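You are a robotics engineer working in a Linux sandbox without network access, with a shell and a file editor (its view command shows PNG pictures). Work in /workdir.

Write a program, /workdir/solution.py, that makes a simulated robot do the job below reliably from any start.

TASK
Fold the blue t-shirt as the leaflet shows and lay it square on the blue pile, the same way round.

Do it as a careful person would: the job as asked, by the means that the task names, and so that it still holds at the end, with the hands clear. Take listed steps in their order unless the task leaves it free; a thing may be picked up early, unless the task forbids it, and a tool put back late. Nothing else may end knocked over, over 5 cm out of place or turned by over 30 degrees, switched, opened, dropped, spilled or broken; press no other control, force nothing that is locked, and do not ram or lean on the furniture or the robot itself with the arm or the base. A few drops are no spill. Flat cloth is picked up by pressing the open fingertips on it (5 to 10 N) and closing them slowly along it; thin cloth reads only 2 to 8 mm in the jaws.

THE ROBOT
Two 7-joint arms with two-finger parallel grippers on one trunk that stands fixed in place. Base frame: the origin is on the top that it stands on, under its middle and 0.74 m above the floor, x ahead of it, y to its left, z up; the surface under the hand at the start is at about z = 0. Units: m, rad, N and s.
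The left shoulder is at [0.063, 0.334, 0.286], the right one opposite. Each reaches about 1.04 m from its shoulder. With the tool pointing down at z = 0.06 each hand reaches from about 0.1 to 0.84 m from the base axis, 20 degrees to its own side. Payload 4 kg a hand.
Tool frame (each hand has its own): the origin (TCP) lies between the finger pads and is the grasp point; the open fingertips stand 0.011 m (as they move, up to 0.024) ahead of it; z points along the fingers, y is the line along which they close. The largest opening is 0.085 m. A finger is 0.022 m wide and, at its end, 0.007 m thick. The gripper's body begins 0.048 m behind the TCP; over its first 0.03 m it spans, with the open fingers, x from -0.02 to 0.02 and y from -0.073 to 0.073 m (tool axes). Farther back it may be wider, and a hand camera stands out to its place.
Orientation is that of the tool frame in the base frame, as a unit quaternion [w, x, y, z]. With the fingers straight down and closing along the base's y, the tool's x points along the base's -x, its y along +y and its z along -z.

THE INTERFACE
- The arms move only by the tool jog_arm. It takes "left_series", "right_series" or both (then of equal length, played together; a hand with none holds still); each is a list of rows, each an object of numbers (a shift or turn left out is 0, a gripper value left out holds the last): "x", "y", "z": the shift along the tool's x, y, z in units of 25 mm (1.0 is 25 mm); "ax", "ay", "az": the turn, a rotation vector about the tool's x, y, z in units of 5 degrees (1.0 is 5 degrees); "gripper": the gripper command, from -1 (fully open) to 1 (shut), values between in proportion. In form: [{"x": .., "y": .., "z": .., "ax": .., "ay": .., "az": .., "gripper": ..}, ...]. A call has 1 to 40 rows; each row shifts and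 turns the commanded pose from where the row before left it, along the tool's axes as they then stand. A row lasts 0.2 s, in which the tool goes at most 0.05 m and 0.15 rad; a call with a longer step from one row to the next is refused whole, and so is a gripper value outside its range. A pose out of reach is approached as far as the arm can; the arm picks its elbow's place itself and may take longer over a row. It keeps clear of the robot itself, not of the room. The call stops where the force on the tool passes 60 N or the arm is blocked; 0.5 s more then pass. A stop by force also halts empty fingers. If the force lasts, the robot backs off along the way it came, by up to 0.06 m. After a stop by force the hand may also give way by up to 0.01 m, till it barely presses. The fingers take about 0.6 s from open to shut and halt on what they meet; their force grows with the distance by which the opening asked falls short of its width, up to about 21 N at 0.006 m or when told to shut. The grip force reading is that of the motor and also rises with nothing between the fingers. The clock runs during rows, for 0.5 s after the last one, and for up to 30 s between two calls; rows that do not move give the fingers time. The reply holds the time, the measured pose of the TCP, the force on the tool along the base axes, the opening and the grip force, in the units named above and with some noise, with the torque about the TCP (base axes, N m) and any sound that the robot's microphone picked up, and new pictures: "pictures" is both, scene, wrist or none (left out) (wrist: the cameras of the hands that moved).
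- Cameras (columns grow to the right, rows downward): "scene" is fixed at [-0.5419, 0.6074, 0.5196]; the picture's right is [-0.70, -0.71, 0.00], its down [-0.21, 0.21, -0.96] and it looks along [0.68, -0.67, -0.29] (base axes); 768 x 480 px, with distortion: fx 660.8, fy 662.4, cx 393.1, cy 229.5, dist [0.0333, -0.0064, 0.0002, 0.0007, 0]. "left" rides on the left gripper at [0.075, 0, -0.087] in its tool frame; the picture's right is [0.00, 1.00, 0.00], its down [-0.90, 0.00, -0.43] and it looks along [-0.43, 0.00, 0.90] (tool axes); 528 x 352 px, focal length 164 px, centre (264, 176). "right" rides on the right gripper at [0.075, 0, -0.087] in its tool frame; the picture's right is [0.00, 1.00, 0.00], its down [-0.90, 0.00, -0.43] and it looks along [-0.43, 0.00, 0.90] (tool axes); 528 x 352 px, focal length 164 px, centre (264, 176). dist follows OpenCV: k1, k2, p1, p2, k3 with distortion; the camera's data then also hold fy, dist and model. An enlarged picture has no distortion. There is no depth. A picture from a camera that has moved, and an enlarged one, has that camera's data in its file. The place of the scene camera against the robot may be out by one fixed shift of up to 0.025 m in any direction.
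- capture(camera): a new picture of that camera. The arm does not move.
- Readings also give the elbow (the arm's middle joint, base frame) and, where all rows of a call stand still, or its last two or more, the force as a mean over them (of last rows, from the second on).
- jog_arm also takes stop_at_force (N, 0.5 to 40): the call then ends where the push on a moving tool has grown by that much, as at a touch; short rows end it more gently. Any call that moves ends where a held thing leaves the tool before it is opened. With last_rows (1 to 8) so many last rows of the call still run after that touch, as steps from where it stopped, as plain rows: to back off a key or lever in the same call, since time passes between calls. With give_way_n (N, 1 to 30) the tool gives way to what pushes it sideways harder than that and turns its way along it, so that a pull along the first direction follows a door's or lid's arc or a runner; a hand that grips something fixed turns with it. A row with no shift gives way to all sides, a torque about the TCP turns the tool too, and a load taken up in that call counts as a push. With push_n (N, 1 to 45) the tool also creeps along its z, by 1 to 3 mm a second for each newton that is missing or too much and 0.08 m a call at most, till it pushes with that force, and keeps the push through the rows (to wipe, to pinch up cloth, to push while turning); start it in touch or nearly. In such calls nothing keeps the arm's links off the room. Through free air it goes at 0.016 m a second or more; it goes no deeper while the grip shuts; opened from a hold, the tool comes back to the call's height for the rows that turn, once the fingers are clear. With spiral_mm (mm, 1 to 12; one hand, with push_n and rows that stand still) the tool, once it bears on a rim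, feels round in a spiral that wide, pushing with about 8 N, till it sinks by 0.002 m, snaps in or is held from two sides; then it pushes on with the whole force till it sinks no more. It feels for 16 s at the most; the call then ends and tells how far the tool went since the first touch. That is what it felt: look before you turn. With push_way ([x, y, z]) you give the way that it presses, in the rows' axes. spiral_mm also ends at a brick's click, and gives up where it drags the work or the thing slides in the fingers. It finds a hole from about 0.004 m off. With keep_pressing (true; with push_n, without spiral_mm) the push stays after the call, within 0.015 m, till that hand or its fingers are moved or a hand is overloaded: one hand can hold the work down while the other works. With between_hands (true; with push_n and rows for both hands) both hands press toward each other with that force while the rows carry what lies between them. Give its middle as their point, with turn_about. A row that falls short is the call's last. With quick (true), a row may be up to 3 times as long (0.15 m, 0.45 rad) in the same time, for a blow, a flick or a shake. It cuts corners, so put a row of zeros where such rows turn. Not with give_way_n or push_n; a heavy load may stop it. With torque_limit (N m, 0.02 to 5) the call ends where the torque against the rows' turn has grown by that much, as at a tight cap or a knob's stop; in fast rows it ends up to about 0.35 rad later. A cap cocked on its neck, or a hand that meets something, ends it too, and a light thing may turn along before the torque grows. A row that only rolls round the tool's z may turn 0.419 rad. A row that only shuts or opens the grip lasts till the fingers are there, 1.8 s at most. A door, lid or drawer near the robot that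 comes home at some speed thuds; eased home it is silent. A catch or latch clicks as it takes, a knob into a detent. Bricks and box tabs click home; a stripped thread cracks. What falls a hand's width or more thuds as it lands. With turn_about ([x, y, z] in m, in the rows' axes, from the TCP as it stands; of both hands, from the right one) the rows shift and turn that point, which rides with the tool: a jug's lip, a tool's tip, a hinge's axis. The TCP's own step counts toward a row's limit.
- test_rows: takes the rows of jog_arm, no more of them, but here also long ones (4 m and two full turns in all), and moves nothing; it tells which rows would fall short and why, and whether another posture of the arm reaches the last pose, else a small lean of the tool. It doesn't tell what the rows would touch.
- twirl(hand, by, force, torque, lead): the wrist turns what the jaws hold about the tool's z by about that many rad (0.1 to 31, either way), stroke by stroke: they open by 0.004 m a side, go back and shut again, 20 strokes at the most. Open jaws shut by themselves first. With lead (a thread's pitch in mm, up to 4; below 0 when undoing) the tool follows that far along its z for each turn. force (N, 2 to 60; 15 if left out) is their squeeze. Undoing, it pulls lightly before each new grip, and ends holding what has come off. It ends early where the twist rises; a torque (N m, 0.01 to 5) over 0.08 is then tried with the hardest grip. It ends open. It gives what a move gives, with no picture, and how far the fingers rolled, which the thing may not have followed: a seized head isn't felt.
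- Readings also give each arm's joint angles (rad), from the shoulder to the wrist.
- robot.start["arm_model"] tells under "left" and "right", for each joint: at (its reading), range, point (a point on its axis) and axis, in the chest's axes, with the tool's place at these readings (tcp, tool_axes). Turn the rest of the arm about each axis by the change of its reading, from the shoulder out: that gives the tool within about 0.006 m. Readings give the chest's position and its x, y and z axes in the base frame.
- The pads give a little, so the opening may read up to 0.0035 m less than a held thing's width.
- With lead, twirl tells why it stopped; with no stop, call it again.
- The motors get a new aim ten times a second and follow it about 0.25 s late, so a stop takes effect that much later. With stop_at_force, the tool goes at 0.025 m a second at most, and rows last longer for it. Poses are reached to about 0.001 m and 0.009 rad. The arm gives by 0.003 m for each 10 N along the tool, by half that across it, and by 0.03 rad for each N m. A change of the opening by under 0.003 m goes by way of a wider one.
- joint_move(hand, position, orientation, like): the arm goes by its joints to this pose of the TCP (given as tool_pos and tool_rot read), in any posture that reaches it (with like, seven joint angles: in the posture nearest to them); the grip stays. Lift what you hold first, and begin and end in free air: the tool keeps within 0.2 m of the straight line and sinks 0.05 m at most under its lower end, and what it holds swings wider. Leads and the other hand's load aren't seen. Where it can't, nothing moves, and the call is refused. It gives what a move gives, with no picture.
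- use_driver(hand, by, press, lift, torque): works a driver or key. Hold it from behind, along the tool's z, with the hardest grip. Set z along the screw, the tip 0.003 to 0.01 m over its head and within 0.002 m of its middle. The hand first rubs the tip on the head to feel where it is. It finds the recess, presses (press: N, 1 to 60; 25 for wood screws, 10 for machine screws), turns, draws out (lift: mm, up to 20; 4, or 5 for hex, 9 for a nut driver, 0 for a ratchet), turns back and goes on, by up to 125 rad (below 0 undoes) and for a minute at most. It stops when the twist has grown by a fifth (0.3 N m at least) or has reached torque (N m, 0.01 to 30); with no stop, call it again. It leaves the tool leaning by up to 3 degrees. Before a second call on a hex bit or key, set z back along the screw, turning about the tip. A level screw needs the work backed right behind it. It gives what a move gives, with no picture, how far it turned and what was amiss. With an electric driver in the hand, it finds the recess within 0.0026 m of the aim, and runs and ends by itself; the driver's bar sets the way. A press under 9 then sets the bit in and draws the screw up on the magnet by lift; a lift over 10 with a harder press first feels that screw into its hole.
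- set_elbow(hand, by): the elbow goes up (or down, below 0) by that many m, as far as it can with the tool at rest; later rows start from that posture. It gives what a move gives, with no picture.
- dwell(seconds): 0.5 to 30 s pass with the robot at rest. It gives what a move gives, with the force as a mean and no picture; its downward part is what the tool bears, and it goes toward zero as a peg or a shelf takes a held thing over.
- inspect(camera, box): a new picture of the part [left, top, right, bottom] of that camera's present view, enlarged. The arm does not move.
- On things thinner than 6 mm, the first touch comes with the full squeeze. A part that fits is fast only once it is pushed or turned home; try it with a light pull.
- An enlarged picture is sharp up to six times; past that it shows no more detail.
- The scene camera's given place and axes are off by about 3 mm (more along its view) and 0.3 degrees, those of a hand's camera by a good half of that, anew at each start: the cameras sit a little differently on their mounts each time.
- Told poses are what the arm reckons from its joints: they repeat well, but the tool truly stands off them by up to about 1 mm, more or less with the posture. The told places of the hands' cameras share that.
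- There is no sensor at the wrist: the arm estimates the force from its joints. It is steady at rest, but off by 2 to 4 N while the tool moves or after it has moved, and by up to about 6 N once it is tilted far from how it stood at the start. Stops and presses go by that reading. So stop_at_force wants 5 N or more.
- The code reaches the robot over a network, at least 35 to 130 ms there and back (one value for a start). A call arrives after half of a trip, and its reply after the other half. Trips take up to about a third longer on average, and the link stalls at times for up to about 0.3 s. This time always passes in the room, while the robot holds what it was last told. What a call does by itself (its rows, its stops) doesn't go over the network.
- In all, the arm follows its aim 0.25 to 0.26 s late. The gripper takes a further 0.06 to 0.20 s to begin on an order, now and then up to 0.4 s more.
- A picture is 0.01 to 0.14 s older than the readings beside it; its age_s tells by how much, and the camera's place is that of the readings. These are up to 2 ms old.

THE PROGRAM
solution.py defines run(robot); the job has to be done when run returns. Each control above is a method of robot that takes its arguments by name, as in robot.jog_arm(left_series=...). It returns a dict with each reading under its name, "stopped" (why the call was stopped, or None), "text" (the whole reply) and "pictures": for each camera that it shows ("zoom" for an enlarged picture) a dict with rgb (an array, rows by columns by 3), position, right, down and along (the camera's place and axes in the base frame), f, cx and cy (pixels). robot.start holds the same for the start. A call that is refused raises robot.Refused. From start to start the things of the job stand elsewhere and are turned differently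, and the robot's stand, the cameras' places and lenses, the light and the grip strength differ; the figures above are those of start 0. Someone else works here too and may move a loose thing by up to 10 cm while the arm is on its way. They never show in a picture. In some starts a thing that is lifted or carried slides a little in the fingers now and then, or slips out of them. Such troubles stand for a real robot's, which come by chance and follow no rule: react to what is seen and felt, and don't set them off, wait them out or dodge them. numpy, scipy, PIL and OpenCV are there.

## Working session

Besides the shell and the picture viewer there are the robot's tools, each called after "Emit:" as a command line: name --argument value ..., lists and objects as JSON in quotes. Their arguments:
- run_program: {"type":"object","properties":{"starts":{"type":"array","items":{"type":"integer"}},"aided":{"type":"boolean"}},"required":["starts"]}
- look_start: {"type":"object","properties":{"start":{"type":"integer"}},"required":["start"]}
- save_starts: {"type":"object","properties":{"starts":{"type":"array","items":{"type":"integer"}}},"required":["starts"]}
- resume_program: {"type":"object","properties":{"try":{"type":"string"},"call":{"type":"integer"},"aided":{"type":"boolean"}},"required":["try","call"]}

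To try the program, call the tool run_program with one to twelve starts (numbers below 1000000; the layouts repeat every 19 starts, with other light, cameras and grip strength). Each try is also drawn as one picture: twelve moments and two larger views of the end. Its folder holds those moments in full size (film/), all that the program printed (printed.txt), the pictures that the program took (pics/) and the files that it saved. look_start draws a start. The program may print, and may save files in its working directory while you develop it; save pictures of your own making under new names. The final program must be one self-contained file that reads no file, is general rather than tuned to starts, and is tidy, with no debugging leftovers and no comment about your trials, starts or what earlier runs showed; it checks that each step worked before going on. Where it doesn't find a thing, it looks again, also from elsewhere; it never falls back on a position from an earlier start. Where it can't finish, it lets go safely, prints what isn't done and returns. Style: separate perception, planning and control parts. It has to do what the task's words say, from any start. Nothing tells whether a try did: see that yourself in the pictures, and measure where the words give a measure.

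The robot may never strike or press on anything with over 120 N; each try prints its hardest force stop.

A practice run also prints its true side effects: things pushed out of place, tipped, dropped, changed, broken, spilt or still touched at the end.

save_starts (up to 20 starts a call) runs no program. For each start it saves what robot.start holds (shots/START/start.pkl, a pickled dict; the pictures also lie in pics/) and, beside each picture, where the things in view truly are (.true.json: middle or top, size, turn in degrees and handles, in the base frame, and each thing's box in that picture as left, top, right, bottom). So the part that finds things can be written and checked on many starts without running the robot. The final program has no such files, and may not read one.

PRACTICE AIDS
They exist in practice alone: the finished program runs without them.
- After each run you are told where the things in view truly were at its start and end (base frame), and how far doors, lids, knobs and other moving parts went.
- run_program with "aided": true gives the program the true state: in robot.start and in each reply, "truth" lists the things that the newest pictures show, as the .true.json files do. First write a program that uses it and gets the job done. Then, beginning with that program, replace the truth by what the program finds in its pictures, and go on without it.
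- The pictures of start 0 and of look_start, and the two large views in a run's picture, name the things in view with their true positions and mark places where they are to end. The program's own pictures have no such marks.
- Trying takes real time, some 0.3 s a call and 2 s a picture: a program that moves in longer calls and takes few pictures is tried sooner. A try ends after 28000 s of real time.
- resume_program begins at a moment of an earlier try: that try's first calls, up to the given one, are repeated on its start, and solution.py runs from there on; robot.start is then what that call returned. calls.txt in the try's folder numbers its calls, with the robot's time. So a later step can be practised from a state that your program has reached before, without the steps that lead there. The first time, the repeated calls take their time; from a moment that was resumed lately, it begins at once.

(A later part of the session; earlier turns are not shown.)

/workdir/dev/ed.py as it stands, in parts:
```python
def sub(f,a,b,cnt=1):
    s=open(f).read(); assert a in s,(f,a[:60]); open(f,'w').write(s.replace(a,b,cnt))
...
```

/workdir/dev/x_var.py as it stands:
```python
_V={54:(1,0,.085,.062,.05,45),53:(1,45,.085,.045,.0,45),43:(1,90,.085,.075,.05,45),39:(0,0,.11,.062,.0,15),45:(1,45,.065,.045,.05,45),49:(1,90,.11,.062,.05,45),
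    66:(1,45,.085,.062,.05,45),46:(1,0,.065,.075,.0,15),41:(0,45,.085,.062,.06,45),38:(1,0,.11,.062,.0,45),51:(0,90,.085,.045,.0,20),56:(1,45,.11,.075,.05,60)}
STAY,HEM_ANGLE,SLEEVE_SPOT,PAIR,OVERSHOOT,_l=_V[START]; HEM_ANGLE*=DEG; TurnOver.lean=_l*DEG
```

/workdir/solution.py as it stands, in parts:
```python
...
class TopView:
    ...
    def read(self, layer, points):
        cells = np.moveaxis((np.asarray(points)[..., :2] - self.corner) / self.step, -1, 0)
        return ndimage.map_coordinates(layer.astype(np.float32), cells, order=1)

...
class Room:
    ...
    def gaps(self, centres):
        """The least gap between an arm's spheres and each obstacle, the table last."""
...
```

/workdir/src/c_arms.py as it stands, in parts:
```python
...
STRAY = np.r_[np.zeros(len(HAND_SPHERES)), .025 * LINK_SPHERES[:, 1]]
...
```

```bash
cd /workdir && cat src/c_arms.py && cat src/e_control.py
```

```text
# ======================================================================================================================
# Planning: the arms and the room
# ======================================================================================================================

TIP = .024
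FINGER_WIDTH, FINGER_THICKNESS = .022, .007
# Spheres that cover a hand and its wrist: x, y, z in the tool frame, and the radius.
HAND_SPHERES = np.array([
    (0, 0, .005, .018), (0, .025, -.03, .022), (0, -.025, -.03, .022), (0, .048, -.068, .022), (0, -.048, -.068, .022),
    (0, 0, -.11, .045), (.08, 0, -.102, .025), (-.035, 0, -.106, .027), (.058, .026, -.156, .024),
    (.058, -.026, -.156, .024), (0, 0, -.16, .04), (0, 0, -.21, .04), (0, 0, -.26, .045), (0, 0, -.31, .058)])
# Spheres that cover an arm: their shares of the shoulder, the elbow and the wrist, and the radius.
LINK_SPHERES = np.array([
    (.65, .35, 0, .053), (.5, .5, 0, .05), (.34, .66, 0, .05), (.17, .83, 0, .056), (0, 1, 0, .07),
    (0, .75, .25, .056), (0, .5, .5, .048), (0, .25, .75, .046)])
RADII = np.r_[HAND_SPHERES[:, 3], LINK_SPHERES[:, 3]]
# The robot picks its elbow's place itself, so the links may stray this far from their planned places.
STRAY = np.r_[np.zeros(len(HAND_SPHERES)), .025 * LINK_SPHERES[:, 1]]
# Nearer than this to a joint's stop, the robot swings its elbow away.
JOINT_MARGINS = np.array([.35, .15, .35, .08, .35, .1, .35])
# The robot's fixed parts as capsules (end, end, radius): the mast with its foot, bracket and head, and the arms' columns.
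TRUNK = [((0, 0, 0), (0, 0, .06), .05), ((.05, 0, .1), (-.12, 0, .1), .03), ((0, 0, .117), (-.27, 0, .8), .025),
         ((-.12, 0, .8), (-.27, 0, .8), .07),
         ((.06, .33, 0), (.06, .33, .2), .05), ((.06, .33, .25), (.06, .33, .286), .068),
         ((.06, -.33, 0), (.06, -.33, .2), .05), ((.06, -.33, .25), (.06, -.33, .286), .068)]
# Where the hands wait. From there the left camera overlooks the table in front of the robot.
REST = {'left': (np.array([.32, -.045, .48]), tool_frame(0.)),
        'right': (np.array([.34, -.52, .45]), tool_frame(0., (-10 * DEG, 0.)))}


def about(axis, angle):
    return turn(np.asarray(angle)[..., None] * np.asarray(axis, float))


class Arm:
    """Kinematics of one arm, for whole batches of postures."""

    def __init__(self, model, chest, chest_axes):
        chest_axes = np.array(chest_axes)
        self.at = np.array(model['at'])
        self.low, self.high = np.array(model['range']).T
        points = np.array(chest) + np.array(model['point'] + [model['tcp']]) @ chest_axes
        self.base, self.links = points[0], np.diff(points, axis=0)
        self.axes = unit(np.array(model['axis']) @ chest_axes)
        self.tool = Rotation.from_matrix((np.array(model['tool_axes']) @ chest_axes).T).as_matrix()
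        self.skews = np.array([np.cross(np.eye(3), axis) for axis in self.axes])
        joints, axes, self.upright_tool = (part[0] for part in self.frames(np.zeros((1, 7))))
        self.signs = np.sign(axes.sum(1))
        self.shoulder = raised(self.base, joints[1, 2])
        self.upper, self.fore, self.hand = np.diff(joints[[1, 3, 5, 7], 2])

    def frames(self, q):
        """The joints' places followed by the TCP, the joints' axes, and the tool's rotation."""
        change = (q - self.at)[:, :, None, None]
        turns = np.eye(3) + np.sin(change) * self.skews + (1 - np.cos(change)) * (self.skews @ self.skews)
        joints, axes = np.empty((len(q), 8, 3)), np.empty((len(q), 7, 3))
        joints[:, 0], rotation = self.base, np.eye(3)
        for i in range(7):
            rotation = rotation @ turns[:, i]
            axes[:, i] = rotation @ self.axes[i]
            joints[:, i + 1] = joints[:, i] + rotation @ self.links[i]
        return joints, axes, rotation @ self.tool

    def pose(self, q):
        joints, _, rotation = self.frames(q[None])
        return joints[0, 7], rotation[0]

    def step(self, q, position, rotation):
        """The least joint motion toward a pose, as the robot itself takes it."""
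        joints, axes, now = self.frames(q)
        spin = rotation @ now.swapaxes(1, 2)
        spin = (spin - spin.swapaxes(1, 2))[:, [2, 0, 1], [1, 2, 0]] / 2
        error = np.concatenate([position - joints[:, 7], .3 * spin], 1)
        jacobian = np.concatenate([np.cross(axes, joints[:, 7:] - joints[:, :7]), .3 * axes], 2)
        weights = np.linalg.solve(jacobian.swapaxes(1, 2) @ jacobian + 2e-4 * np.eye(6), error[..., None])
        change = (jacobian @ weights)[..., 0]
        return q + change / np.maximum(np.abs(change).max(1, keepdims=True) / .5, 1)

    def stretch(self, position, rotation):
        """The distance from the shoulder to the wrist, as a share of the straight arm."""
        return length(position - self.hand * rotation[..., 2] - self.shoulder) / (self.upper + self.fore)

    def within_reach(self, position, rotation):
        """The pose's position, drawn toward the shoulder where the arm is too short for it."""
        line = position - self.hand * rotation[..., 2] - self.shoulder
        return position - line * np.maximum(1 - .992 / self.stretch(position, rotation), 0)[..., None]

    def posture(self, position, rotation, swivel):
        """Joint angles for poses, with the elbow swung by `swivel` from its highest place."""
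        position = self.within_reach(position, rotation)
        line = position - self.hand * rotation[..., 2] - self.shoulder
        reach, line = length(line)[:, None], unit(line)
        side = unit(np.cross(UP, line))
        out = np.cos(swivel)[:, None] * np.cross(line, side) + np.sin(swivel)[:, None] * side
        foot = (reach ** 2 + self.upper ** 2 - self.fore ** 2) / (2 * reach)
        upper = foot * line + np.sqrt(np.maximum(self.upper ** 2 - foot ** 2, 1e-6)) * out
        fore = unit(reach * line - upper)
        upper = unit(upper)
        hinge = unit(np.cross(upper, fore))
        upper_frame = np.stack([np.cross(hinge, upper), hinge, upper], -1)
        fore_frame = np.stack([np.cross(hinge, fore), hinge, fore], -1)
        q = np.column_stack([*self.ball_angles(upper_frame, 2), np.arccos((upper * fore).sum(1)),
                             *self.ball_angles(fore_frame.swapaxes(1, 2) @ rotation @ self.upright_tool.T, 0)])
        q = q * self.signs
        for _ in range(2):
            q = self.step(q, position, rotation)
        return q

    @staticmethod
    def ball_angles(rotation, small):
        """The z-y-z angles of rotations, on the branch that keeps the angle numbered `small` away from its stops."""
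        first, last = bearing(rotation[:, :, 2]), bearing(rotation[:, 2] * (-1, 1, 1))
        angles = np.array([first, np.arccos(np.clip(rotation[:, 2, 2], -1, 1)), last])
        other = np.array([wrap(first + math.pi), -angles[1], wrap(last + math.pi)])
        return np.where(np.abs(angles[small]) > 2.4, other, angles)

    def spheres(self, q):
        joints, _, rotation = self.frames(q.reshape(-1, 7))
        hand = joints[:, 7:] + HAND_SPHERES[:, :3] @ rotation.swapaxes(1, 2)
        centres = np.concatenate([hand, LINK_SPHERES[:, :3] @ joints[:, [1, 3, 5]]], 1)
        return centres.reshape(q.shape[:-1] + (-1, 3)).astype(np.float32)

    def room_in_joints(self, q):
        return np.minimum(q - self.low, self.high - q)


def outside(*faces):
    """The signed distance from a box-like body, given the signed distances from its faces."""
    faces = np.stack(np.broadcast_arrays(*faces))
    return np.sqrt((np.maximum(faces, 0) ** 2).sum(0)) + np.minimum(faces.max(0), 0)


def between(first, second):
    """The least gap between the spheres of two arms."""
    squares = (first ** 2).sum(-1)[..., None] + (second ** 2).sum(-1)[..., None, :] - 2 * first @ second.swapaxes(-1, -2)
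    return (np.sqrt(np.maximum(squares, 0)) - (RADII[:, None] + RADII).astype(np.float32)).min((-1, -2))


@dataclass
class Room:
    """What stands round the work. A wall is its outward normal and its distance from the origin."""
    walls: list = field(default_factory=list)
    leaflet: Frame = None
    pile: 'Pile' = None

    def distances(self, points):
        """The distance of the points from each obstacle, with the obstacles along the first axis."""
        x, y, z = (np.ascontiguousarray(points[..., k]) for k in range(3))
        found = []
        for start, end, radius in TRUNK:
            dx, dy, dz = x - start[0], y - start[1], z - start[2]
            run, rise = end[0] - start[0], end[2] - start[2]
            share = np.clip((dx * run + dz * rise) / (run ** 2 + rise ** 2), 0, 1)
            found.append(np.sqrt((dx - share * run) ** 2 + dy ** 2 + (dz - share * rise) ** 2) - radius)
        found = [np.min(found, 0)] + [offset - x * normal[0] - y * normal[1] for normal, offset in self.walls]
        if self.leaflet:
            depth, width, height = LEAFLET_SIZE
            back, side = np.moveaxis(self.leaflet.local(points), -1, 0)
            front = z * math.sin(LEAFLET_LEAN) - back * math.cos(LEAFLET_LEAN)
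            found.append(outside(np.maximum(front, back - depth), np.abs(side) - width / 2, z - height))
        if self.pile:
            sides = np.abs(self.pile.frame.local(points)) - self.pile.size / 2 - .005
            found.append(outside(sides[..., 0], sides[..., 1], z - self.pile.top))
        return np.array(found)

    def gaps(self, centres):
        """The least gap between an arm's spheres and each obstacle, the table last."""
        gaps = self.distances(centres) - RADII
        gaps[1:] -= STRAY
        if self.pile:
            gaps[-1, ..., 0] += .015
        table = centres[..., 1:, 2] - RADII[1:] + .012
        return np.concatenate([gaps.min(-1), table.min(-1)[None]])


def find_route(arms, room, hand, postures, goal):
    """Postures through which one arm gets to `goal` along straight lines of its joints; None if there is no free way."""
    arm, start = arms[hand], postures[hand]
    other = arms[OTHER[hand]].spheres(postures[OTHER[hand]])

    def gaps(q):
        centres = arm.spheres(q)
        return np.concatenate([room.gaps(centres), [between(centres, other), centres[..., 0, 2] - .08]])

    def free(first, second):
        first, second = np.broadcast_arrays(first, second)
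        passed = np.ones(len(first), bool)
        for count in (7, 50):
            if passed.any():
                lines = np.linspace(first[passed], second[passed], count)
                passed[passed] = (gaps(lines) >= wanted[:, None, None]).all((0, 1))
        return passed

    def travel(first, second):
        return length((second - first) * (1, 1, 1, 1, 1, 1, .4))

    wanted = np.minimum(gaps(np.array([start, goal])).min(1) - .003, .025)
    if free(start[None], goal[None])[0]:
        return [goal]
    random = np.random.default_rng(0)
    for spread in (.15, .3, .5):
        vias = start + np.clip(random.uniform(-.4, 1.4, (300, 1)) + random.normal(0, .3, (300, 7)), 0, 1) * (goal - start)
        vias = np.clip(vias + random.normal(0, spread, vias.shape), arm.low + JOINT_MARGINS, arm.high - JOINT_MARGINS)
        vias = vias[(gaps(vias) >= .025).all(0)]
        outward, homeward = free(start, vias), free(vias, goal)
        if len(both := vias[outward & homeward]):
            return [both[np.argmin(travel(start, both) + travel(both, goal))], goal]
        pairs = np.array(list(itertools.product(vias[outward], vias[homeward]))).reshape(-1, 2, 7)
        first, second = pairs.swapaxes(0, 1)
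        pairs = pairs[np.argsort(travel(start, first) + 2 * travel(first, second) + travel(second, goal))[:1500]]
        if len(pairs := pairs[free(pairs[:, 0], pairs[:, 1])]):
            return [*pairs[0], goal]
    return None


# ======================================================================================================================
# Control
# ======================================================================================================================

WIDEST = .085
ROW_TIME, ROW_SHIFT, ROW_TURN = .2, .025, 5 * DEG


class Trouble(Exception):
    """A step did not work as it should."""


class Missed(Trouble):
    """The hands did not get hold of the cloth, which lies as it was."""


def tip_ahead(gap):
    """How far the fingertips stand ahead of the TCP; they swing back on their links as they open."""
    return TIP - .05715 * (.9947 - math.sqrt(1 - (gap / .1143 - .103) ** 2))


class Body:
    """The robot's arms, fingers and cameras."""

    def __init__(self, robot):
        self.robot, self.reading = robot, robot.start
        self.arms = {hand: Arm(robot.start['arm_model'][hand], robot.start['chest position'], robot.start['chest axes'])
                     for hand in HANDS}
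        self.room = Room()
        self.aims = {hand: self.pose(hand) for hand in HANDS}
        self.gaps = {hand: self.gap(hand) for hand in HANDS}
        self.mounts = {hand: self.mount(hand, robot.start['pictures'][hand]) for hand in HANDS}

    def pose(self, hand):
        quaternion = np.roll(self.reading[hand + '_tool_rot'], -1)
        return np.array(self.reading[hand + '_tool_pos']), Rotation.from_quat(quaternion).as_matrix()

    def gap(self, hand):
        return self.reading[hand + '_finger_gap']

    def postures(self):
        return {hand: np.array(self.reading[hand + '_joint angles']) for hand in HANDS}

    def picture(self, hand, box=None):
        reply = self.robot.capture(camera=hand) if box is None else self.robot.inspect(camera=hand, box=box)
        return next(iter(reply['pictures'].values()))

    def close_up(self, hand, point, reach):
        """An enlarged picture of what lies within about `reach` of a point."""
        mount, (position, rotation) = self.mounts[hand], self.pose(hand)
        camera = dict(mount, **{name: rotation @ mount[name] for name in ('right', 'down', 'along')},
                      position=position + rotation @ mount['position'])
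        pixels = project(camera, point + reach * raised(heading(np.arange(12) * 30 * DEG), 0.))
        whole = np.array(mount['rgb'].shape[1::-1])
        size = whole * min((np.ptp(pixels, axis=0) / whole).max(), 1)
        corner = np.clip((pixels.min(0) + pixels.max(0) - size) / 2, 0, whole - size)
        return self.picture(hand, np.r_[corner, corner + size].astype(int).tolist())

    def mount(self, hand, picture):
        """A picture's camera data in the axes of its hand."""
        position, rotation = self.pose(hand)
        return dict(picture, **{name: picture[name] @ rotation for name in ('right', 'down', 'along')},
                    position=(picture['position'] - position) @ rotation)

    def play(self, paths, speed=.15, gaps=None, **options):
        """Moves the hands together through lists of poses; on the way their fingers go to `gaps`."""
        rows = {hand: [] for hand in paths}
        for poses in zip(*paths.values()):
            legs = [(position - self.aims[hand][0], Rotation.from_matrix(self.aims[hand][1].T @ rotation).as_rotvec())
                    for hand, (position, rotation) in zip(paths, poses)]
            count = max(math.ceil(max(length(shift) / (speed * ROW_TIME), length(spin) / .14, 1)) for shift, spin in legs)
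            for hand, pose, (shift, spin) in zip(paths, poses, legs):
                for k in range(count):
                    axes = self.aims[hand][1] @ turn(spin * k / count)
                    row = np.r_[shift @ axes / ROW_SHIFT, spin / ROW_TURN] / count
                    rows[hand].append(dict(zip(('x', 'y', 'z', 'ax', 'ay', 'az'), row.tolist())))
                self.aims[hand] = pose
        for hand, gap in (gaps or {}).items():
            for row, opening in zip(rows[hand], np.linspace(self.gaps[hand], gap, len(rows[hand]) + 1)[1:]):
                row['gripper'] = float(np.clip(1 - 2 * opening / WIDEST, -1, 1))
            self.gaps[hand] = gap
        for first in range(0, max(map(len, rows.values())), 40):
            self.reading = self.robot.jog_arm(**{hand + '_series': rows[hand][first:first + 40] for hand in rows}, **options)
            short = max(length(self.pose(hand)[0] - self.aims[hand][0]) for hand in rows)
            if self.reading['stopped']:
                break
        if self.reading['stopped'] or short > .02:
            self.aims.update({hand: self.pose(hand) for hand in rows})
            raise Trouble(self.reading['stopped'] or 'a hand fell short of its way')

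    def set_fingers(self, gaps):
        self.play({hand: [self.aims[hand]] for hand in gaps}, gaps=gaps)

    def swing(self, hand, posture):
        """Takes an arm to a posture by its joints. Where the robot will not start so near to itself, it is jogged clear."""
        position, rotation = self.arms[hand].pose(posture)
        for tries_left in (3, 2, 1, 0):
            try:
                self.reading = self.robot.joint_move(hand=hand, position=position.tolist(), like=posture.tolist(),
                                                     orientation=np.roll(Rotation.from_matrix(rotation).as_quat(), 1).tolist())
                break
            except self.robot.Refused as refusal:
                if not tries_left:
                    raise Trouble(f'the {hand} arm cannot get there: {refusal}') from refusal
                self.play({hand: [self.arms[hand].pose(q) for q in np.linspace(self.postures()[hand], posture, 20)[1:7]]})
        self.aims[hand] = self.pose(hand)
        if self.reading['stopped']:
            raise Trouble(self.reading['stopped'])

    def travel(self, goals):
        """Takes the empty hands to postures, one after the other. If need be, one of them first gives way."""
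        resting = self.reaching(REST)
        orders = [[(hand, goals[hand]) for hand in order] for order in itertools.permutations(goals)]
        detours = [[(order[-1][0], resting[order[-1][0]])] + order for order in orders]
        for choices in (orders, detours):
            if routes := [legs for legs in map(self.legs, choices) if legs is not None]:
                log('travel', [hand for hand, _ in min(routes, key=len)])  #D
                for hand, posture in min(routes, key=len):
                    self.swing(hand, posture)
                return
        raise Trouble('the arms have no free way')

    def legs(self, moves):
        postures, legs = self.postures(), []
        for hand, goal in moves:
            apart = length(self.arms[hand].spheres(goal) - self.arms[hand].spheres(postures[hand]))
            if (apart - STRAY).max() > .01:
                route = find_route(self.arms, self.room, hand, postures, goal)
                if route is None:
                    return None
                legs += [(hand, posture) for posture in route]
                postures[hand] = goal
        return legs

    def reaching(self, poses):
        return {hand: self.arms[hand].posture(position[None], rotation[None], np.zeros(1))[0]
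                for hand, (position, rotation) in poses.items()}

    def rest(self):
        self.travel(self.reaching(REST))
        if min(self.gaps.values()) < .08:
            self.set_fingers(dict.fromkeys(HANDS, WIDEST))
```

```bash
cd /workdir && cat src/a_geometry.py src/b1_room.py src/b2_shirt.py; cat dev/shim.py
```

```text
"""Fold a crumpled t-shirt as the leaflet shows and lay it square on the pile.

Perception turns hand-camera pictures into top views of the table and finds the walls, the leaflet, the pile and the
shirt in them. Planning fits two-handed strokes to the arms and the room. Control plays them. The job at the end of the
file takes the leaflet's steps in turn and looks at the result of each.

Units are m, rad and s, in the base frame. A place on the shirt is (s, w): s runs from the hem to the collar and w across,
from the middle line.
"""
import itertools
import math
from dataclasses import dataclass, field, replace

import cv2
import numpy as np
from scipy import ndimage
from scipy.spatial import cKDTree
from scipy.spatial.transform import Rotation

# ======================================================================================================================
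# Geometry
# ======================================================================================================================

HANDS = ('left', 'right')
OTHER = {'left': 'right', 'right': 'left'}
DEG = math.pi / 180
UP = np.array([0., 0., 1.])


def length(v):
    return np.sqrt(np.einsum('...i,...i', v, v))


def unit(v):
    v = np.asarray(v, float)
    return v / np.maximum(length(v), 1e-9)[..., None]


def heading(angle):
    return np.stack([np.cos(angle), np.sin(angle)], -1)


def bearing(v):
    return np.arctan2(v[..., 1], v[..., 0])


def left_of(v):
    return np.stack([-v[..., 1], v[..., 0]], -1)


def wrap(angle, period=2 * math.pi):
    return (angle + period / 2) % period - period / 2


def raised(xy, z):
    """Points of the table plane, put at height z."""
    xy = np.asarray(xy, float)
    return np.stack(np.broadcast_arrays(xy[..., 0], xy[..., 1], z), -1)


def turn(vector):
    """Rotation matrices of rotation vectors."""
    vector = np.asarray(vector, float)
    return Rotation.from_rotvec(vector.reshape(-1, 3)).as_matrix().reshape(vector.shape + (3,))


def tool_frame(yaw, lean=(0., 0.)):
    """Fingers down, the camera on the side `yaw`, the wrist leant over by the angle and toward the side of `lean`."""
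    side = heading(yaw)
    x, y = raised(side, 0.), raised(-left_of(side), 0.)
    return turn(raised(left_of(np.asarray(lean, float)), 0.)) @ np.stack([x, y, np.broadcast_to(-UP, x.shape)], -1)


@dataclass
class Frame:
    """Axes in the table plane."""
    origin: np.ndarray
    angle: float

    @property
    def along(self):
        return heading(self.angle)

    @property
    def across(self):
        return left_of(self.along)

    def world(self, local):
        local = np.asarray(local, float)
        return self.origin + local[..., :1] * self.along + local[..., 1:2] * self.across

    def local(self, world):
        offset = np.asarray(world, float)[..., :2] - self.origin
        return np.stack([(offset * self.along).sum(-1), (offset * self.across).sum(-1)], -1)


def area(ring):
    """The area of a closed polygon, positive if it runs counter-clockwise."""
    return (left_of(ring) * np.roll(ring, -1, 0)).sum() / 2


def resampled(ring, step):
    """Evenly spaced points on a closed polygon."""
    ring = np.vstack([ring, ring[:1]])
    run = np.r_[0, np.cumsum(length(np.diff(ring, axis=0)))]
    marks = np.linspace(0, run[-1], max(int(run[-1] / step), 8), endpoint=False)
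    return np.stack([np.interp(marks, run, ring[:, k]) for k in (0, 1)], -1)


HALF_SHIRT = np.array([(0, .15), (.25, .15), (.235, .18), (.29, .225), (.362, .14), (.407, .053), (.423, .04), (.419, .02)])
SHIRT = np.vstack([HALF_SHIRT * (1, -1), HALF_SHIRT[::-1]])
SHIRT_SPOTS = np.vstack([resampled(SHIRT, .05), list(itertools.product(np.arange(.06, .4, .075), (-.08, 0, .08)))])
SHIRT_LENGTH = .423
NECK_TO_SUN = .125
HEM_WIDTH = .3
HALF_WIDTH = .092
LEAFLET_SIZE = (.193, .42, .265)
LEAFLET_LEAN = 28 * DEG


# ======================================================================================================================
# Perception: pictures and the room
# ======================================================================================================================

# The blue figures on the leaflet's card: from where to where up the card, and from where to where to its left.
LEAFLET_FIGURES = ((.146, .231, .12, .176), (.2, .226, .106, .192), (.146, .231, .03, .067), (.189, .231, -.07, -.034),
                   (.172, .231, -.17, -.134))
SUN_RADIUS = .022


def project(picture, points):
    offset = np.asarray(points, float) - picture['position']
    depth = np.maximum(offset @ picture['along'], 1e-4)
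    return np.stack([picture['cx'] + picture['f'] * (offset @ picture['right']) / depth,
                     picture['cy'] + picture['f'] * (offset @ picture['down']) / depth], -1)


def sample(picture, layer, points):
    """A layer of a picture, read at a 2-D array of points of the room; zero outside the picture."""
    pixels = np.clip(project(picture, points) - .5, -9, 9999).astype(np.float32)
    return cv2.remap(layer, pixels[..., 0], pixels[..., 1], cv2.INTER_LINEAR)


def colour_layers(picture):
    """How blue and how bright each pixel is against the table's white, and a layer of ones."""
    rgb = cv2.GaussianBlur(picture['rgb'].astype(np.float32), (0, 0), .6)
    palest = rgb.min(-1)
    white = np.median(rgb[palest >= np.percentile(palest, 85)], axis=0)
    rgb *= np.clip(white.mean() / white, .85, 1.18)
    red, blue = rgb[..., 0], rgb[..., 2]
    return np.dstack([(blue - red) / (blue + red + 12), rgb.mean(-1) / white.mean(), np.ones_like(red)])


class TopView:
    """A picture laid flat on a level plane, as a square of half width `reach` round `centre`."""

    def __init__(self, picture, centre, reach, height=.004, step=.0015):
        self.picture, self.height, self.step = picture, height, step
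        self.corner = np.asarray(centre, float) - reach
        count = int(2 * reach / step) + 1
        self.points = self.corner + step * np.stack(np.indices((count, count)), -1)
        self.blue, self.light, seen = cv2.split(sample(picture, colour_layers(picture), raised(self.points, height)))
        self.yellow = self.blue < -.33
        self.cloth = (self.blue > .17) & (self.light > .06)
        self.seen = seen > .999
        self.known = self.seen & ~ndimage.binary_dilation(~self.cloth & (self.light < .36), iterations=2)

    def read(self, layer, points):
        cells = np.moveaxis((np.asarray(points)[..., :2] - self.corner) / self.step, -1, 0)
        return ndimage.map_coordinates(layer.astype(np.float32), cells, order=1)

    def rings(self, mask, least_area):
        """The counter-clockwise outlines of a mask's patches."""
        found = cv2.findContours(mask.astype(np.uint8), cv2.RETR_EXTERNAL, cv2.CHAIN_APPROX_NONE)[0]
        rings = [self.corner + self.step * ring[:, 0, ::-1] for ring in found]
        return [ring if area(ring) > 0 else ring[::-1] for ring in rings if abs(area(ring)) > least_area]

    def inside(self, ring):
        cells = np.round((ring - self.corner) / self.step).astype(np.int32)[:, ::-1]
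        return cv2.fillPoly(np.zeros(self.cloth.shape, np.uint8), [cells], 1) > 0

    def garments(self):
        return self.rings(ndimage.binary_closing(self.cloth | self.yellow, iterations=2), .008)

    def find_print(self, region):
        """The share of the printed sun that shows in a region, and the frame at the sun that points to the collar."""
        labels, count = ndimage.label(ndimage.binary_opening(self.yellow & region, iterations=2))
        if not count:
            return 0., None
        yellow = self.points[labels == 1 + np.argmax(np.bincount(labels.ravel())[1:])]
        sun, showing = yellow.mean(0), len(yellow) * self.step ** 2 / (math.pi * SUN_RADIUS ** 2)
        letters = self.points[ndimage.binary_erosion(region, iterations=3) & (self.blue < .25)]
        letters = letters[np.abs(length(letters - sun) - .062) < .023]
        if len(letters) * self.step ** 2 < 1e-4:
            return showing, None
        frame = Frame(sun, bearing(sun - letters.mean(0)))
        row = frame.local(letters)
        row = row[np.abs(row[:, 0] - np.median(row[:, 0])) < .018]
        if np.ptp(row[:, 1]) > .07:
            frame.angle -= np.polyfit(row[:, 1], row[:, 0], 1)[0]
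        return showing, frame


@dataclass
class Pile:
    """Folded shirts: the frame's first axis points to the collar, and the size is along its axes."""
    frame: Frame
    size: np.ndarray
    top: float
    sun: np.ndarray = None


def box_round(ring, angle):
    """The frame and size of the smallest rectangle round an outline, with its first axis nearest to `angle`."""
    turned = cv2.minAreaRect(ring.astype(np.float32))[2] * DEG
    frame = Frame(np.zeros(2), angle + wrap(turned - angle, math.pi / 2))
    local = frame.local(ring)
    return Frame(frame.world((local.max(0) + local.min(0)) / 2), frame.angle), np.ptp(local, axis=0)


def find_pile(picture, top=.06):
    """The most rectangular blue patch with a whole sun on it, taken to lie at the height `top`."""
    view = TopView(picture, picture['position'][:2], .6, top)
    piles = []
    for ring in view.garments():
        showing, printed = view.find_print(view.inside(ring))
        if not printed or not .5 < showing < 1.6:
            continue
        frame, size = box_round(ring, printed.angle)
        if size.min() > .15 and size.max() < .32 and area(ring) > .8 * size.prod():
            piles.append((area(ring) / size.prod(), Pile(frame, size, top, printed.origin)))
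    return max(piles, key=lambda pile: pile[0])[1] if piles else None


def pile_height(sightings):
    """The height at which the rays to the pile's sun meet, from pairs of a picture and the pile found in it."""
    eyes = np.array([picture['position'] for picture, _ in sightings])
    rays = unit(np.array([raised(pile.sun, pile.top) for _, pile in sightings]) - eyes)
    across = np.eye(3) - rays[:, :, None] * rays[:, None]
    return np.linalg.solve(across.sum(0), (across @ eyes[..., None]).sum(0))[2, 0]


def find_leaflet(pictures):
    """The frame at the middle of the leaflet's front edge, facing its back, that best explains the blue figures."""
    up, side = (grid.ravel() for grid in np.meshgrid(np.arange(.13, .255, .0125), np.arange(-.195, .21, .0125)))
    figure = np.any([(up > a) & (up < b) & (side > c) & (side < d) for a, b, c, d in LEAFLET_FIGURES], axis=0)
    card = np.stack([up * math.sin(LEAFLET_LEAN), side], -1)
    layers = []
    for picture in pictures:
        blue, light, _ = cv2.split(colour_layers(picture))
        layers.append(np.dstack([blue > .17, (np.abs(blue) < .17) & (light > .45)]).astype(np.float32))

    def scores(poses, every):
        frames = Frame(poses[:, None, :2], poses[:, 2:])
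        points, inked = raised(frames.world(card[::every]), up[::every] * math.cos(LEAFLET_LEAN)), figure[::every]
        total = 0
        for picture, layer in zip(pictures, layers):
            blue, white = np.moveaxis(sample(picture, layer, points), -1, 0)
            total += (blue - white)[:, inked].mean(1) - 2 * blue[:, ~inked].mean(1)
        return total

    poses = np.array(list(itertools.product(np.arange(.15, .85, .02), np.arange(-.8, .6, .02), np.arange(-80, 81, 8) * DEG)))
    poses = poses[np.argsort(np.concatenate([scores(part, 5) for part in np.array_split(poses, 20)]))[-40:]]
    random = np.random.default_rng(0)
    for spread in (.012, .008, .005, .003, .002):
        poses = np.vstack([poses, poses.repeat(12, 0) + random.normal(0, spread, (12 * len(poses), 3)) * (1, 1, 5)])
        found = scores(poses, 1)
        poses = poses[np.argsort(found)[-30:]]
    log('leaflet', poses[-1], found.max())  #D
    return Frame(poses[-1, :2], poses[-1, 2]) if found.max() > .8 else None


def find_walls(pictures, leaflet):
    """The table's edges behind the leaflet and past its far end, each as an outward normal and an offset."""
    points, slopes = [], []
    for picture in pictures:
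        view = TopView(picture, (.3, -.2), .9, 0., .004)
        shade = np.log(ndimage.gaussian_filter(view.light, .8) + .02)
        slope = np.stack(np.gradient(shade), -1)
        plain = ndimage.binary_erosion(view.known & ~view.cloth, iterations=3) & (length(slope) > .008)
        eye, cells = leaflet.local(picture['position']), leaflet.local(view.points)
        share = cells[..., 0] / (cells[..., 0] - eye[0] + picture['position'][2] * math.tan(LEAFLET_LEAN))
        on_card = np.abs(cells[..., 1] + share * (eye[1] - cells[..., 1])) < LEAFLET_SIZE[1] / 2 + .015
        plain &= ~(on_card & (np.abs(share * picture['position'][2] / LEAFLET_SIZE[2] - .5) < .58))
        points.append(view.points[plain])
        slopes.append(slope[plain] / np.maximum(length(slope[plain]), .025)[:, None])
    points, slopes = np.vstack(points), np.vstack(slopes)
    feet = leaflet.world([(back, side * LEAFLET_SIZE[1] / 2) for back in (0, LEAFLET_SIZE[0]) for side in (-1, 1)])

    def strongest_edge(angles):
        edges = []
        for normal in heading(angles):
            weights = np.maximum(np.abs(slopes @ normal) - 2 * np.abs(slopes @ left_of(normal)), 0)
            nearest = (feet @ normal).max() - .03
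            votes, marks = np.histogram(points @ normal, np.arange(nearest, nearest + .3, .004), weights=weights)
            votes = ndimage.gaussian_filter1d(votes, 1.5)
            edges.append((votes.max(), normal, marks[votes.argmax()]))
        log('wall', *max(edges, key=lambda edge: edge[0]))  #D
        return max(edges, key=lambda edge: edge[0])[1:]

    back = strongest_edge(leaflet.angle + np.arange(-30, 30, .5) * DEG)
    far_end = np.sign(leaflet.origin @ left_of(back[0])) * math.pi / 2
    return [back, strongest_edge(bearing(back[0]) + far_end + np.zeros(1))]


# ======================================================================================================================
# Perception: the shirt
# ======================================================================================================================

OUTLINE_STEP = .003


class Cloth:
    """The shirt's outline in a top view."""

    def __init__(self, view, ring):
        self.view = view
        self.outline = resampled(ndimage.gaussian_filter1d(ring, 1.5, axis=0, mode='wrap'), OUTLINE_STEP)
        self.inward = left_of(unit(np.roll(self.outline, -3, 0) - np.roll(self.outline, 3, 0)))
        self.mask = view.inside(ring)
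        self.middle = view.points[self.mask].mean(0)
        self.area = area(self.outline)
        self.sun_showing, self.print = view.find_print(self.mask)
        self.tree = cKDTree(self.outline)

    def edge(self, point, outward, width=.022, reach=.08):
        """The point of the line through `point` at which a finger coming in against `outward` first meets the cloth."""
        ahead, side = Frame(point, bearing(outward)).local(self.outline).T
        ahead = ahead[(np.abs(side) < width / 2) & (np.abs(ahead) < reach) & (self.inward @ outward < .3)]
        return point + outward * (ahead.max() if len(ahead) else 0.)

    def outermost(self, angle):
        return self.outline[np.argmax(self.outline @ heading(angle))]

    def tips(self):
        """The outline's outermost points, each with the way from it into the cloth."""
        tips = []
        for tip in map(self.outermost, np.arange(0, 360, 10) * DEG):
            if all(length(tip - other) > .02 for other, _ in tips):
                near = self.view.points[self.mask & (length(self.view.points - tip) < .035)]
                inward = unit(near.mean(0) - tip)
                around = self.outline[length(self.outline - tip) < .02]
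                tips.append((around[np.argmin(around @ inward)], inward))
        return tips


def shadow_of(view, corners):
    """The cells of a top view that a convex body with these corners hides."""
    eye = view.picture['position']
    flat = eye[:2] + (corners[:, :2] - eye[:2]) * ((eye[2] - view.height) / np.maximum(eye[2] - corners[:, 2], .02))[:, None]
    return view.inside(cv2.convexHull(flat.astype(np.float32))[:, 0])


def find_cloth(picture, room):
    """The largest blue patch on the table that is neither the pile nor the leaflet."""
    view = TopView(picture, (.25, -.05), .5)
    square = np.array(list(itertools.product((-.5, .5), repeat=2)))
    pile = room.pile.frame.world(square * (room.pile.size + .02))
    view.cloth &= ~shadow_of(view, np.vstack([raised(pile, 0.), raised(pile, room.pile.top)]))
    up, side = (square * (.14, LEAFLET_SIZE[1]) + (.19, 0)).T
    figures = raised(room.leaflet.world(np.stack([up * math.sin(LEAFLET_LEAN), side], -1)), up * math.cos(LEAFLET_LEAN))
    view.cloth &= ~shadow_of(view, figures)
    rings = view.garments()
    return Cloth(view, max(rings, key=area)) if rings else None


def shirt_outline(left=1., right=1.):
    """Points and inward normals of the shirt's outline without the sleeves, its sides folded in to the given half widths."""
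    ring = resampled(np.clip(resampled(SHIRT, .002), (0, -right), (1, left)), .01)
    inward = left_of(unit(np.roll(ring, -1, 0) - np.roll(ring, 1, 0)))
    body = (np.abs(ring[:, 1]) < .115) | (ring[:, 0] < .21)
    return ring[body], inward[body]


def fit_shirt(cloth, model, guesses=None):
    """The frame that lays a model outline on the cloth's outline, and how far each of its points stays off."""
    points, normals = model
    if guesses is None:
        guesses = [Frame(cloth.middle - SHIRT_LENGTH / 2 * heading(angle), angle) for angle in np.arange(0, 360, 20) * DEG]
    tree = cKDTree(np.hstack([cloth.outline, .02 * cloth.inward]))
    fits = []
    for frame in guesses:
        for tolerance in np.geomspace(.04, .008, 14):
            placed, facing = frame.world(points), frame.world(normals) - frame.origin
            misses, nearest = tree.query(np.hstack([placed, .02 * facing]))
            weights = 1 / (1 + (misses / tolerance) ** 2)
            slopes = np.column_stack([facing, (left_of(placed - frame.origin) * facing).sum(1)]) * weights[:, None]
            change = np.linalg.lstsq(slopes, ((cloth.outline[nearest] - placed) * facing).sum(1) * weights, rcond=None)[0]
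            frame = Frame(frame.origin + change[:2], frame.angle + change[2])
        fits.append((np.minimum(misses, .025).mean(), frame, cloth.tree.query(frame.world(points))[0]))
    return min(fits, key=lambda fit: fit[0])[1:]


@dataclass
class Shirt:
    """A shirt that lies more or less open. Its frame is at the middle of the hem and points to the middle of the collar."""
    cloth: Cloth
    frame: Frame
    length: float
    collar_width: float
    misses: np.ndarray

    @property
    def face_up(self):
        return self.cloth.sun_showing > .1

    def hem_corner(self, side):
        return self.cloth.outermost(self.frame.angle + math.pi - side * 38 * DEG)


def find_shirt(cloth, folded=(), guess=None):
    """Fits the shirt's shape to the cloth, with the sides `folded` taken to be folded in."""
    if cloth.print:
        guess = Frame(cloth.print.world((NECK_TO_SUN - SHIRT_LENGTH, 0)), cloth.print.angle)
    elif guess:
        guess = Frame(cloth.middle - SHIRT_LENGTH / 2 * guess.along, guess.angle)
    frame, misses = fit_shirt(cloth, shirt_outline(*(HALF_WIDTH if side in folded else 1. for side in (1, -1))), guess and [guess])
    peaks = np.array([cloth.outermost(frame.angle + side * 19 * DEG) for side in (1, -1)])
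    neck = peaks.mean(0) - frame.origin
    if abs(neck @ frame.across) < .03:
        frame.angle = bearing(neck)
    hem = np.mean([cloth.edge(frame.world((0, w)), -frame.along, .006, .03) for w in (-.07, .07)], 0)
    frame.origin = hem
    return Shirt(cloth, frame, frame.local(peaks.mean(0))[0], length(peaks[0] - peaks[1]), misses)


def edge_shift(picture, cloth, edge, inward):
    """How far further in the cloth's edge lies, seen from close by; None if the cloth no longer lies as it did."""
    view = TopView(picture, edge, .06, step=.001)
    agreement = ((cloth.view.read(cloth.mask, view.points) > .5) == (view.cloth | view.yellow))[view.known].mean()
    depth, side = np.moveaxis(Frame(edge, bearing(inward)).local(view.points), -1, 0)
    met = depth[ndimage.binary_opening(view.cloth, iterations=2) & (np.abs(side) < .011) & (np.abs(depth) < .03)]
    log('hover agree', agreement, met.min() if len(met) else None)  #D
    if agreement < .75 or not len(met):
        return None
    return float(np.clip(met.min(), -.012, .012))




# ---- dev shim ----
import os as _os, pickle as _pickle, time as _time, traceback as _tb
_T0 = _time.time()
_S = dict(n=0, calls=0, truth={}, clock=0)
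try: START = int(_os.getcwd().split('start')[-1].split('_')[0])
except Exception: START = 0
K = START // 19
def _fmt(x):
    if isinstance(x, (np.ndarray, float, np.floating)): return str(np.round(np.asarray(x, float), 3).tolist())
    return str(x)
def log(*a):
    with open('log.txt', 'a') as f: f.write('[%d t%.0f r%.0f] ' % (_S['calls'], _S['clock'], _time.time() - _T0) + ' '.join(map(_fmt, a)) + '\n')
def keep(name, **what):
    _S['n'] += 1
    what['truth'] = dict(_S['truth'])
    _pickle.dump(what, open('%03d_%s.pkl' % (_S['n'], name), 'wb'))
    t = _S['truth'].get('blue t-shirt')
    log('KEEP', _S['n'], name, *(('open', t.get('lies_open'), 'top', t['top_z']) if t else ()))
class _Robot:
    def __init__(s, r):
        s.r = r; s.Refused = r.Refused; s.start = dict(r.start); s.resumed = 'arm_model' not in s.start
        if 'left_tool_pos' not in s.start: s.start.update(r.dwell(seconds=.5)); _S['calls'] += 1
        if s.resumed:
            s.start['arm_model'] = _MODEL
            s.start['pictures'] = {h: r.capture(camera=h)['pictures'][h] for h in HANDS}; _S['calls'] += 2
        s.see(s.start)
    def see(s, rep):
        for t in rep.get('truth') or []:
            if t['name'].startswith('folded') and t['centre'][2] < .045: continue
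            _S['truth'][t['name']] = t
        _S['clock'] = rep.get('clock', _S['clock'])
    def __getattr__(s, name):
        def call(**k):
            _S['calls'] += 1
            try: rep = getattr(s.r, name)(**k)
            except s.Refused as e:
                _S['calls'] -= 1; log('REFUSED', name, e); raise
            s.see(rep)
            if 'left_tool_pos' in rep and name not in ('capture', 'inspect'):
                log('  .', name[:3], *['%s %s F%s g%.1f' % (h[0], np.round(rep[h + '_tool_pos'], 3).tolist(), np.round(rep[h + '_wrist_force']).astype(int).tolist(), rep[h + '_finger_gap'] * 1000) for h in HANDS])
                for line in rep.get('text', '').split('\n'):
                    if not line.startswith(('clock', 'left_', 'right_', 'chest', 'left joints', 'right joints', 'head pan')): log('   |', line)
            return rep
        return call
_run = run
def run(robot):
    robot = _Robot(robot)
    try: (experiment if 'experiment' in globals() else _run)(robot)
    except Exception: log('CRASH', ' ~ '.join(l.strip() for l in _tb.format_exc().splitlines() if '^^' not in l)[-450:])
    log('END')
```

```bash
cd /workdir && python - <<'E'
exec(open('dev/ed.py').read())
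sub(C,"        gaps[1:] -= STRAY\n","        gaps[0] += .005\n        gaps[1:] -= STRAY\n")
E
python dev/build.py dev/x_var.py && wc -l solution.py && cat dev/ed.py dev/v.py dev/build.py
```

```text
built 1561
1561 solution.py
def sub(f,a,b,cnt=1):
    s=open(f).read(); assert a in s,(f,a[:60]); open(f,'w').write(s.replace(a,b,cnt))
def cut(f,a,b,new):
    s=open(f).read(); i=s.index(a); j=s.index(b,i) if b else len(s); open(f,'w').write(s[:i]+new+s[j:])
A,B1,B2,C,D,E,F=('/workdir/src/'+n for n in('a_geometry.py','b1_room.py','b2_shirt.py','c_arms.py','d_strokes.py','e_control.py','f_job.py'))
# usage: v.py [-c cx,cy] [-r reach] [-n cols] [-z height] [-p px] files...  -> top views to pics/m.png ; -w raw pictures
import sys,pickle,glob
exec(open('/workdir/dev/pl.py').read())
a=sys.argv[1:]; o=dict(c='.26,-.05',r='.32',n='4',z='.004',p='400',w='0',o='m')
while a and a[0].startswith('-'): o[a[0][1]]=a[1]; a=a[2:]
c=np.array(eval(o['c'])) if o['c'] not in('pile','shirt') else None; r=float(o['r']); px=int(o['p']); ims=[]
for f in a:
    d=pickle.load(open(f,'rb'))
    for pic in ([d['pic']] if 'pic' in d else d['pics']):
        if o['w']=='1':
            im=cv2.resize(pic['rgb'],(px,int(px*pic['rgb'].shape[0]/pic['rgb'].shape[1])),interpolation=cv2.INTER_AREA)
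        else:
            cc=c
            if o['c']=='pile':
                cc=pickle.load(open(glob.glob(f.rsplit('/',1)[0]+'/*room.pkl')[0],'rb'))['state'][2][0] if glob.glob(f.rsplit('/',1)[0]+'/*room.pkl') else np.array(d['truth']['folded blue t-shirt']['centre'][:2])
            if o['c']=='shirt': cc=np.array(d['truth']['blue t-shirt']['centre'][:2])
            g=np.linspace(r,-r,px); P=np.stack(np.meshgrid(cc[0]+g,cc[1]+g,indexing='ij'),-1)
            im=sample(pic,pic['rgb'],raised(P,float(o['z'])))
        im=np.ascontiguousarray(im); cv2.putText(im,f.replace('runs/','').replace('.pkl','').replace('start',''),(3,14),0,.45,(255,0,0),1); ims.append(im)
n=int(o['n']); H=max(i.shape[0] for i in ims); ims=[np.pad(i,((0,H-i.shape[0]),(0,0),(0,0))) for i in ims]
while len(ims)%n: ims.append(ims[0]*0)
cv2.imwrite('/workdir/pics/%s.png'%o['o'],np.vstack([np.hstack(ims[i:i+n]) for i in range(0,len(ims),n)])[...,::-1])
import sys,glob,pickle
src=''.join(open(f).read() for f in sorted(glob.glob('/workdir/src/[a-y]*_*.py')))
if 'final' in sys.argv:
    src=''.join(l for l in src.splitlines(True) if not l.rstrip().endswith('#D')).rstrip()+'\n'
else:
    if '\ndef run(' not in src: src+='\ndef run(robot): pass\n'
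    src+=open('/workdir/dev/shim.py').read()+'\n_MODEL=%r\n'%pickle.load(open('/workdir/shots/0/start.pkl','rb'))['arm_model']
    for f in sys.argv[1:]: src+=open(f).read()
compile(src,'solution.py','exec')
open('/workdir/solution.py','w').write(src); print('built',len(src.splitlines()))
```

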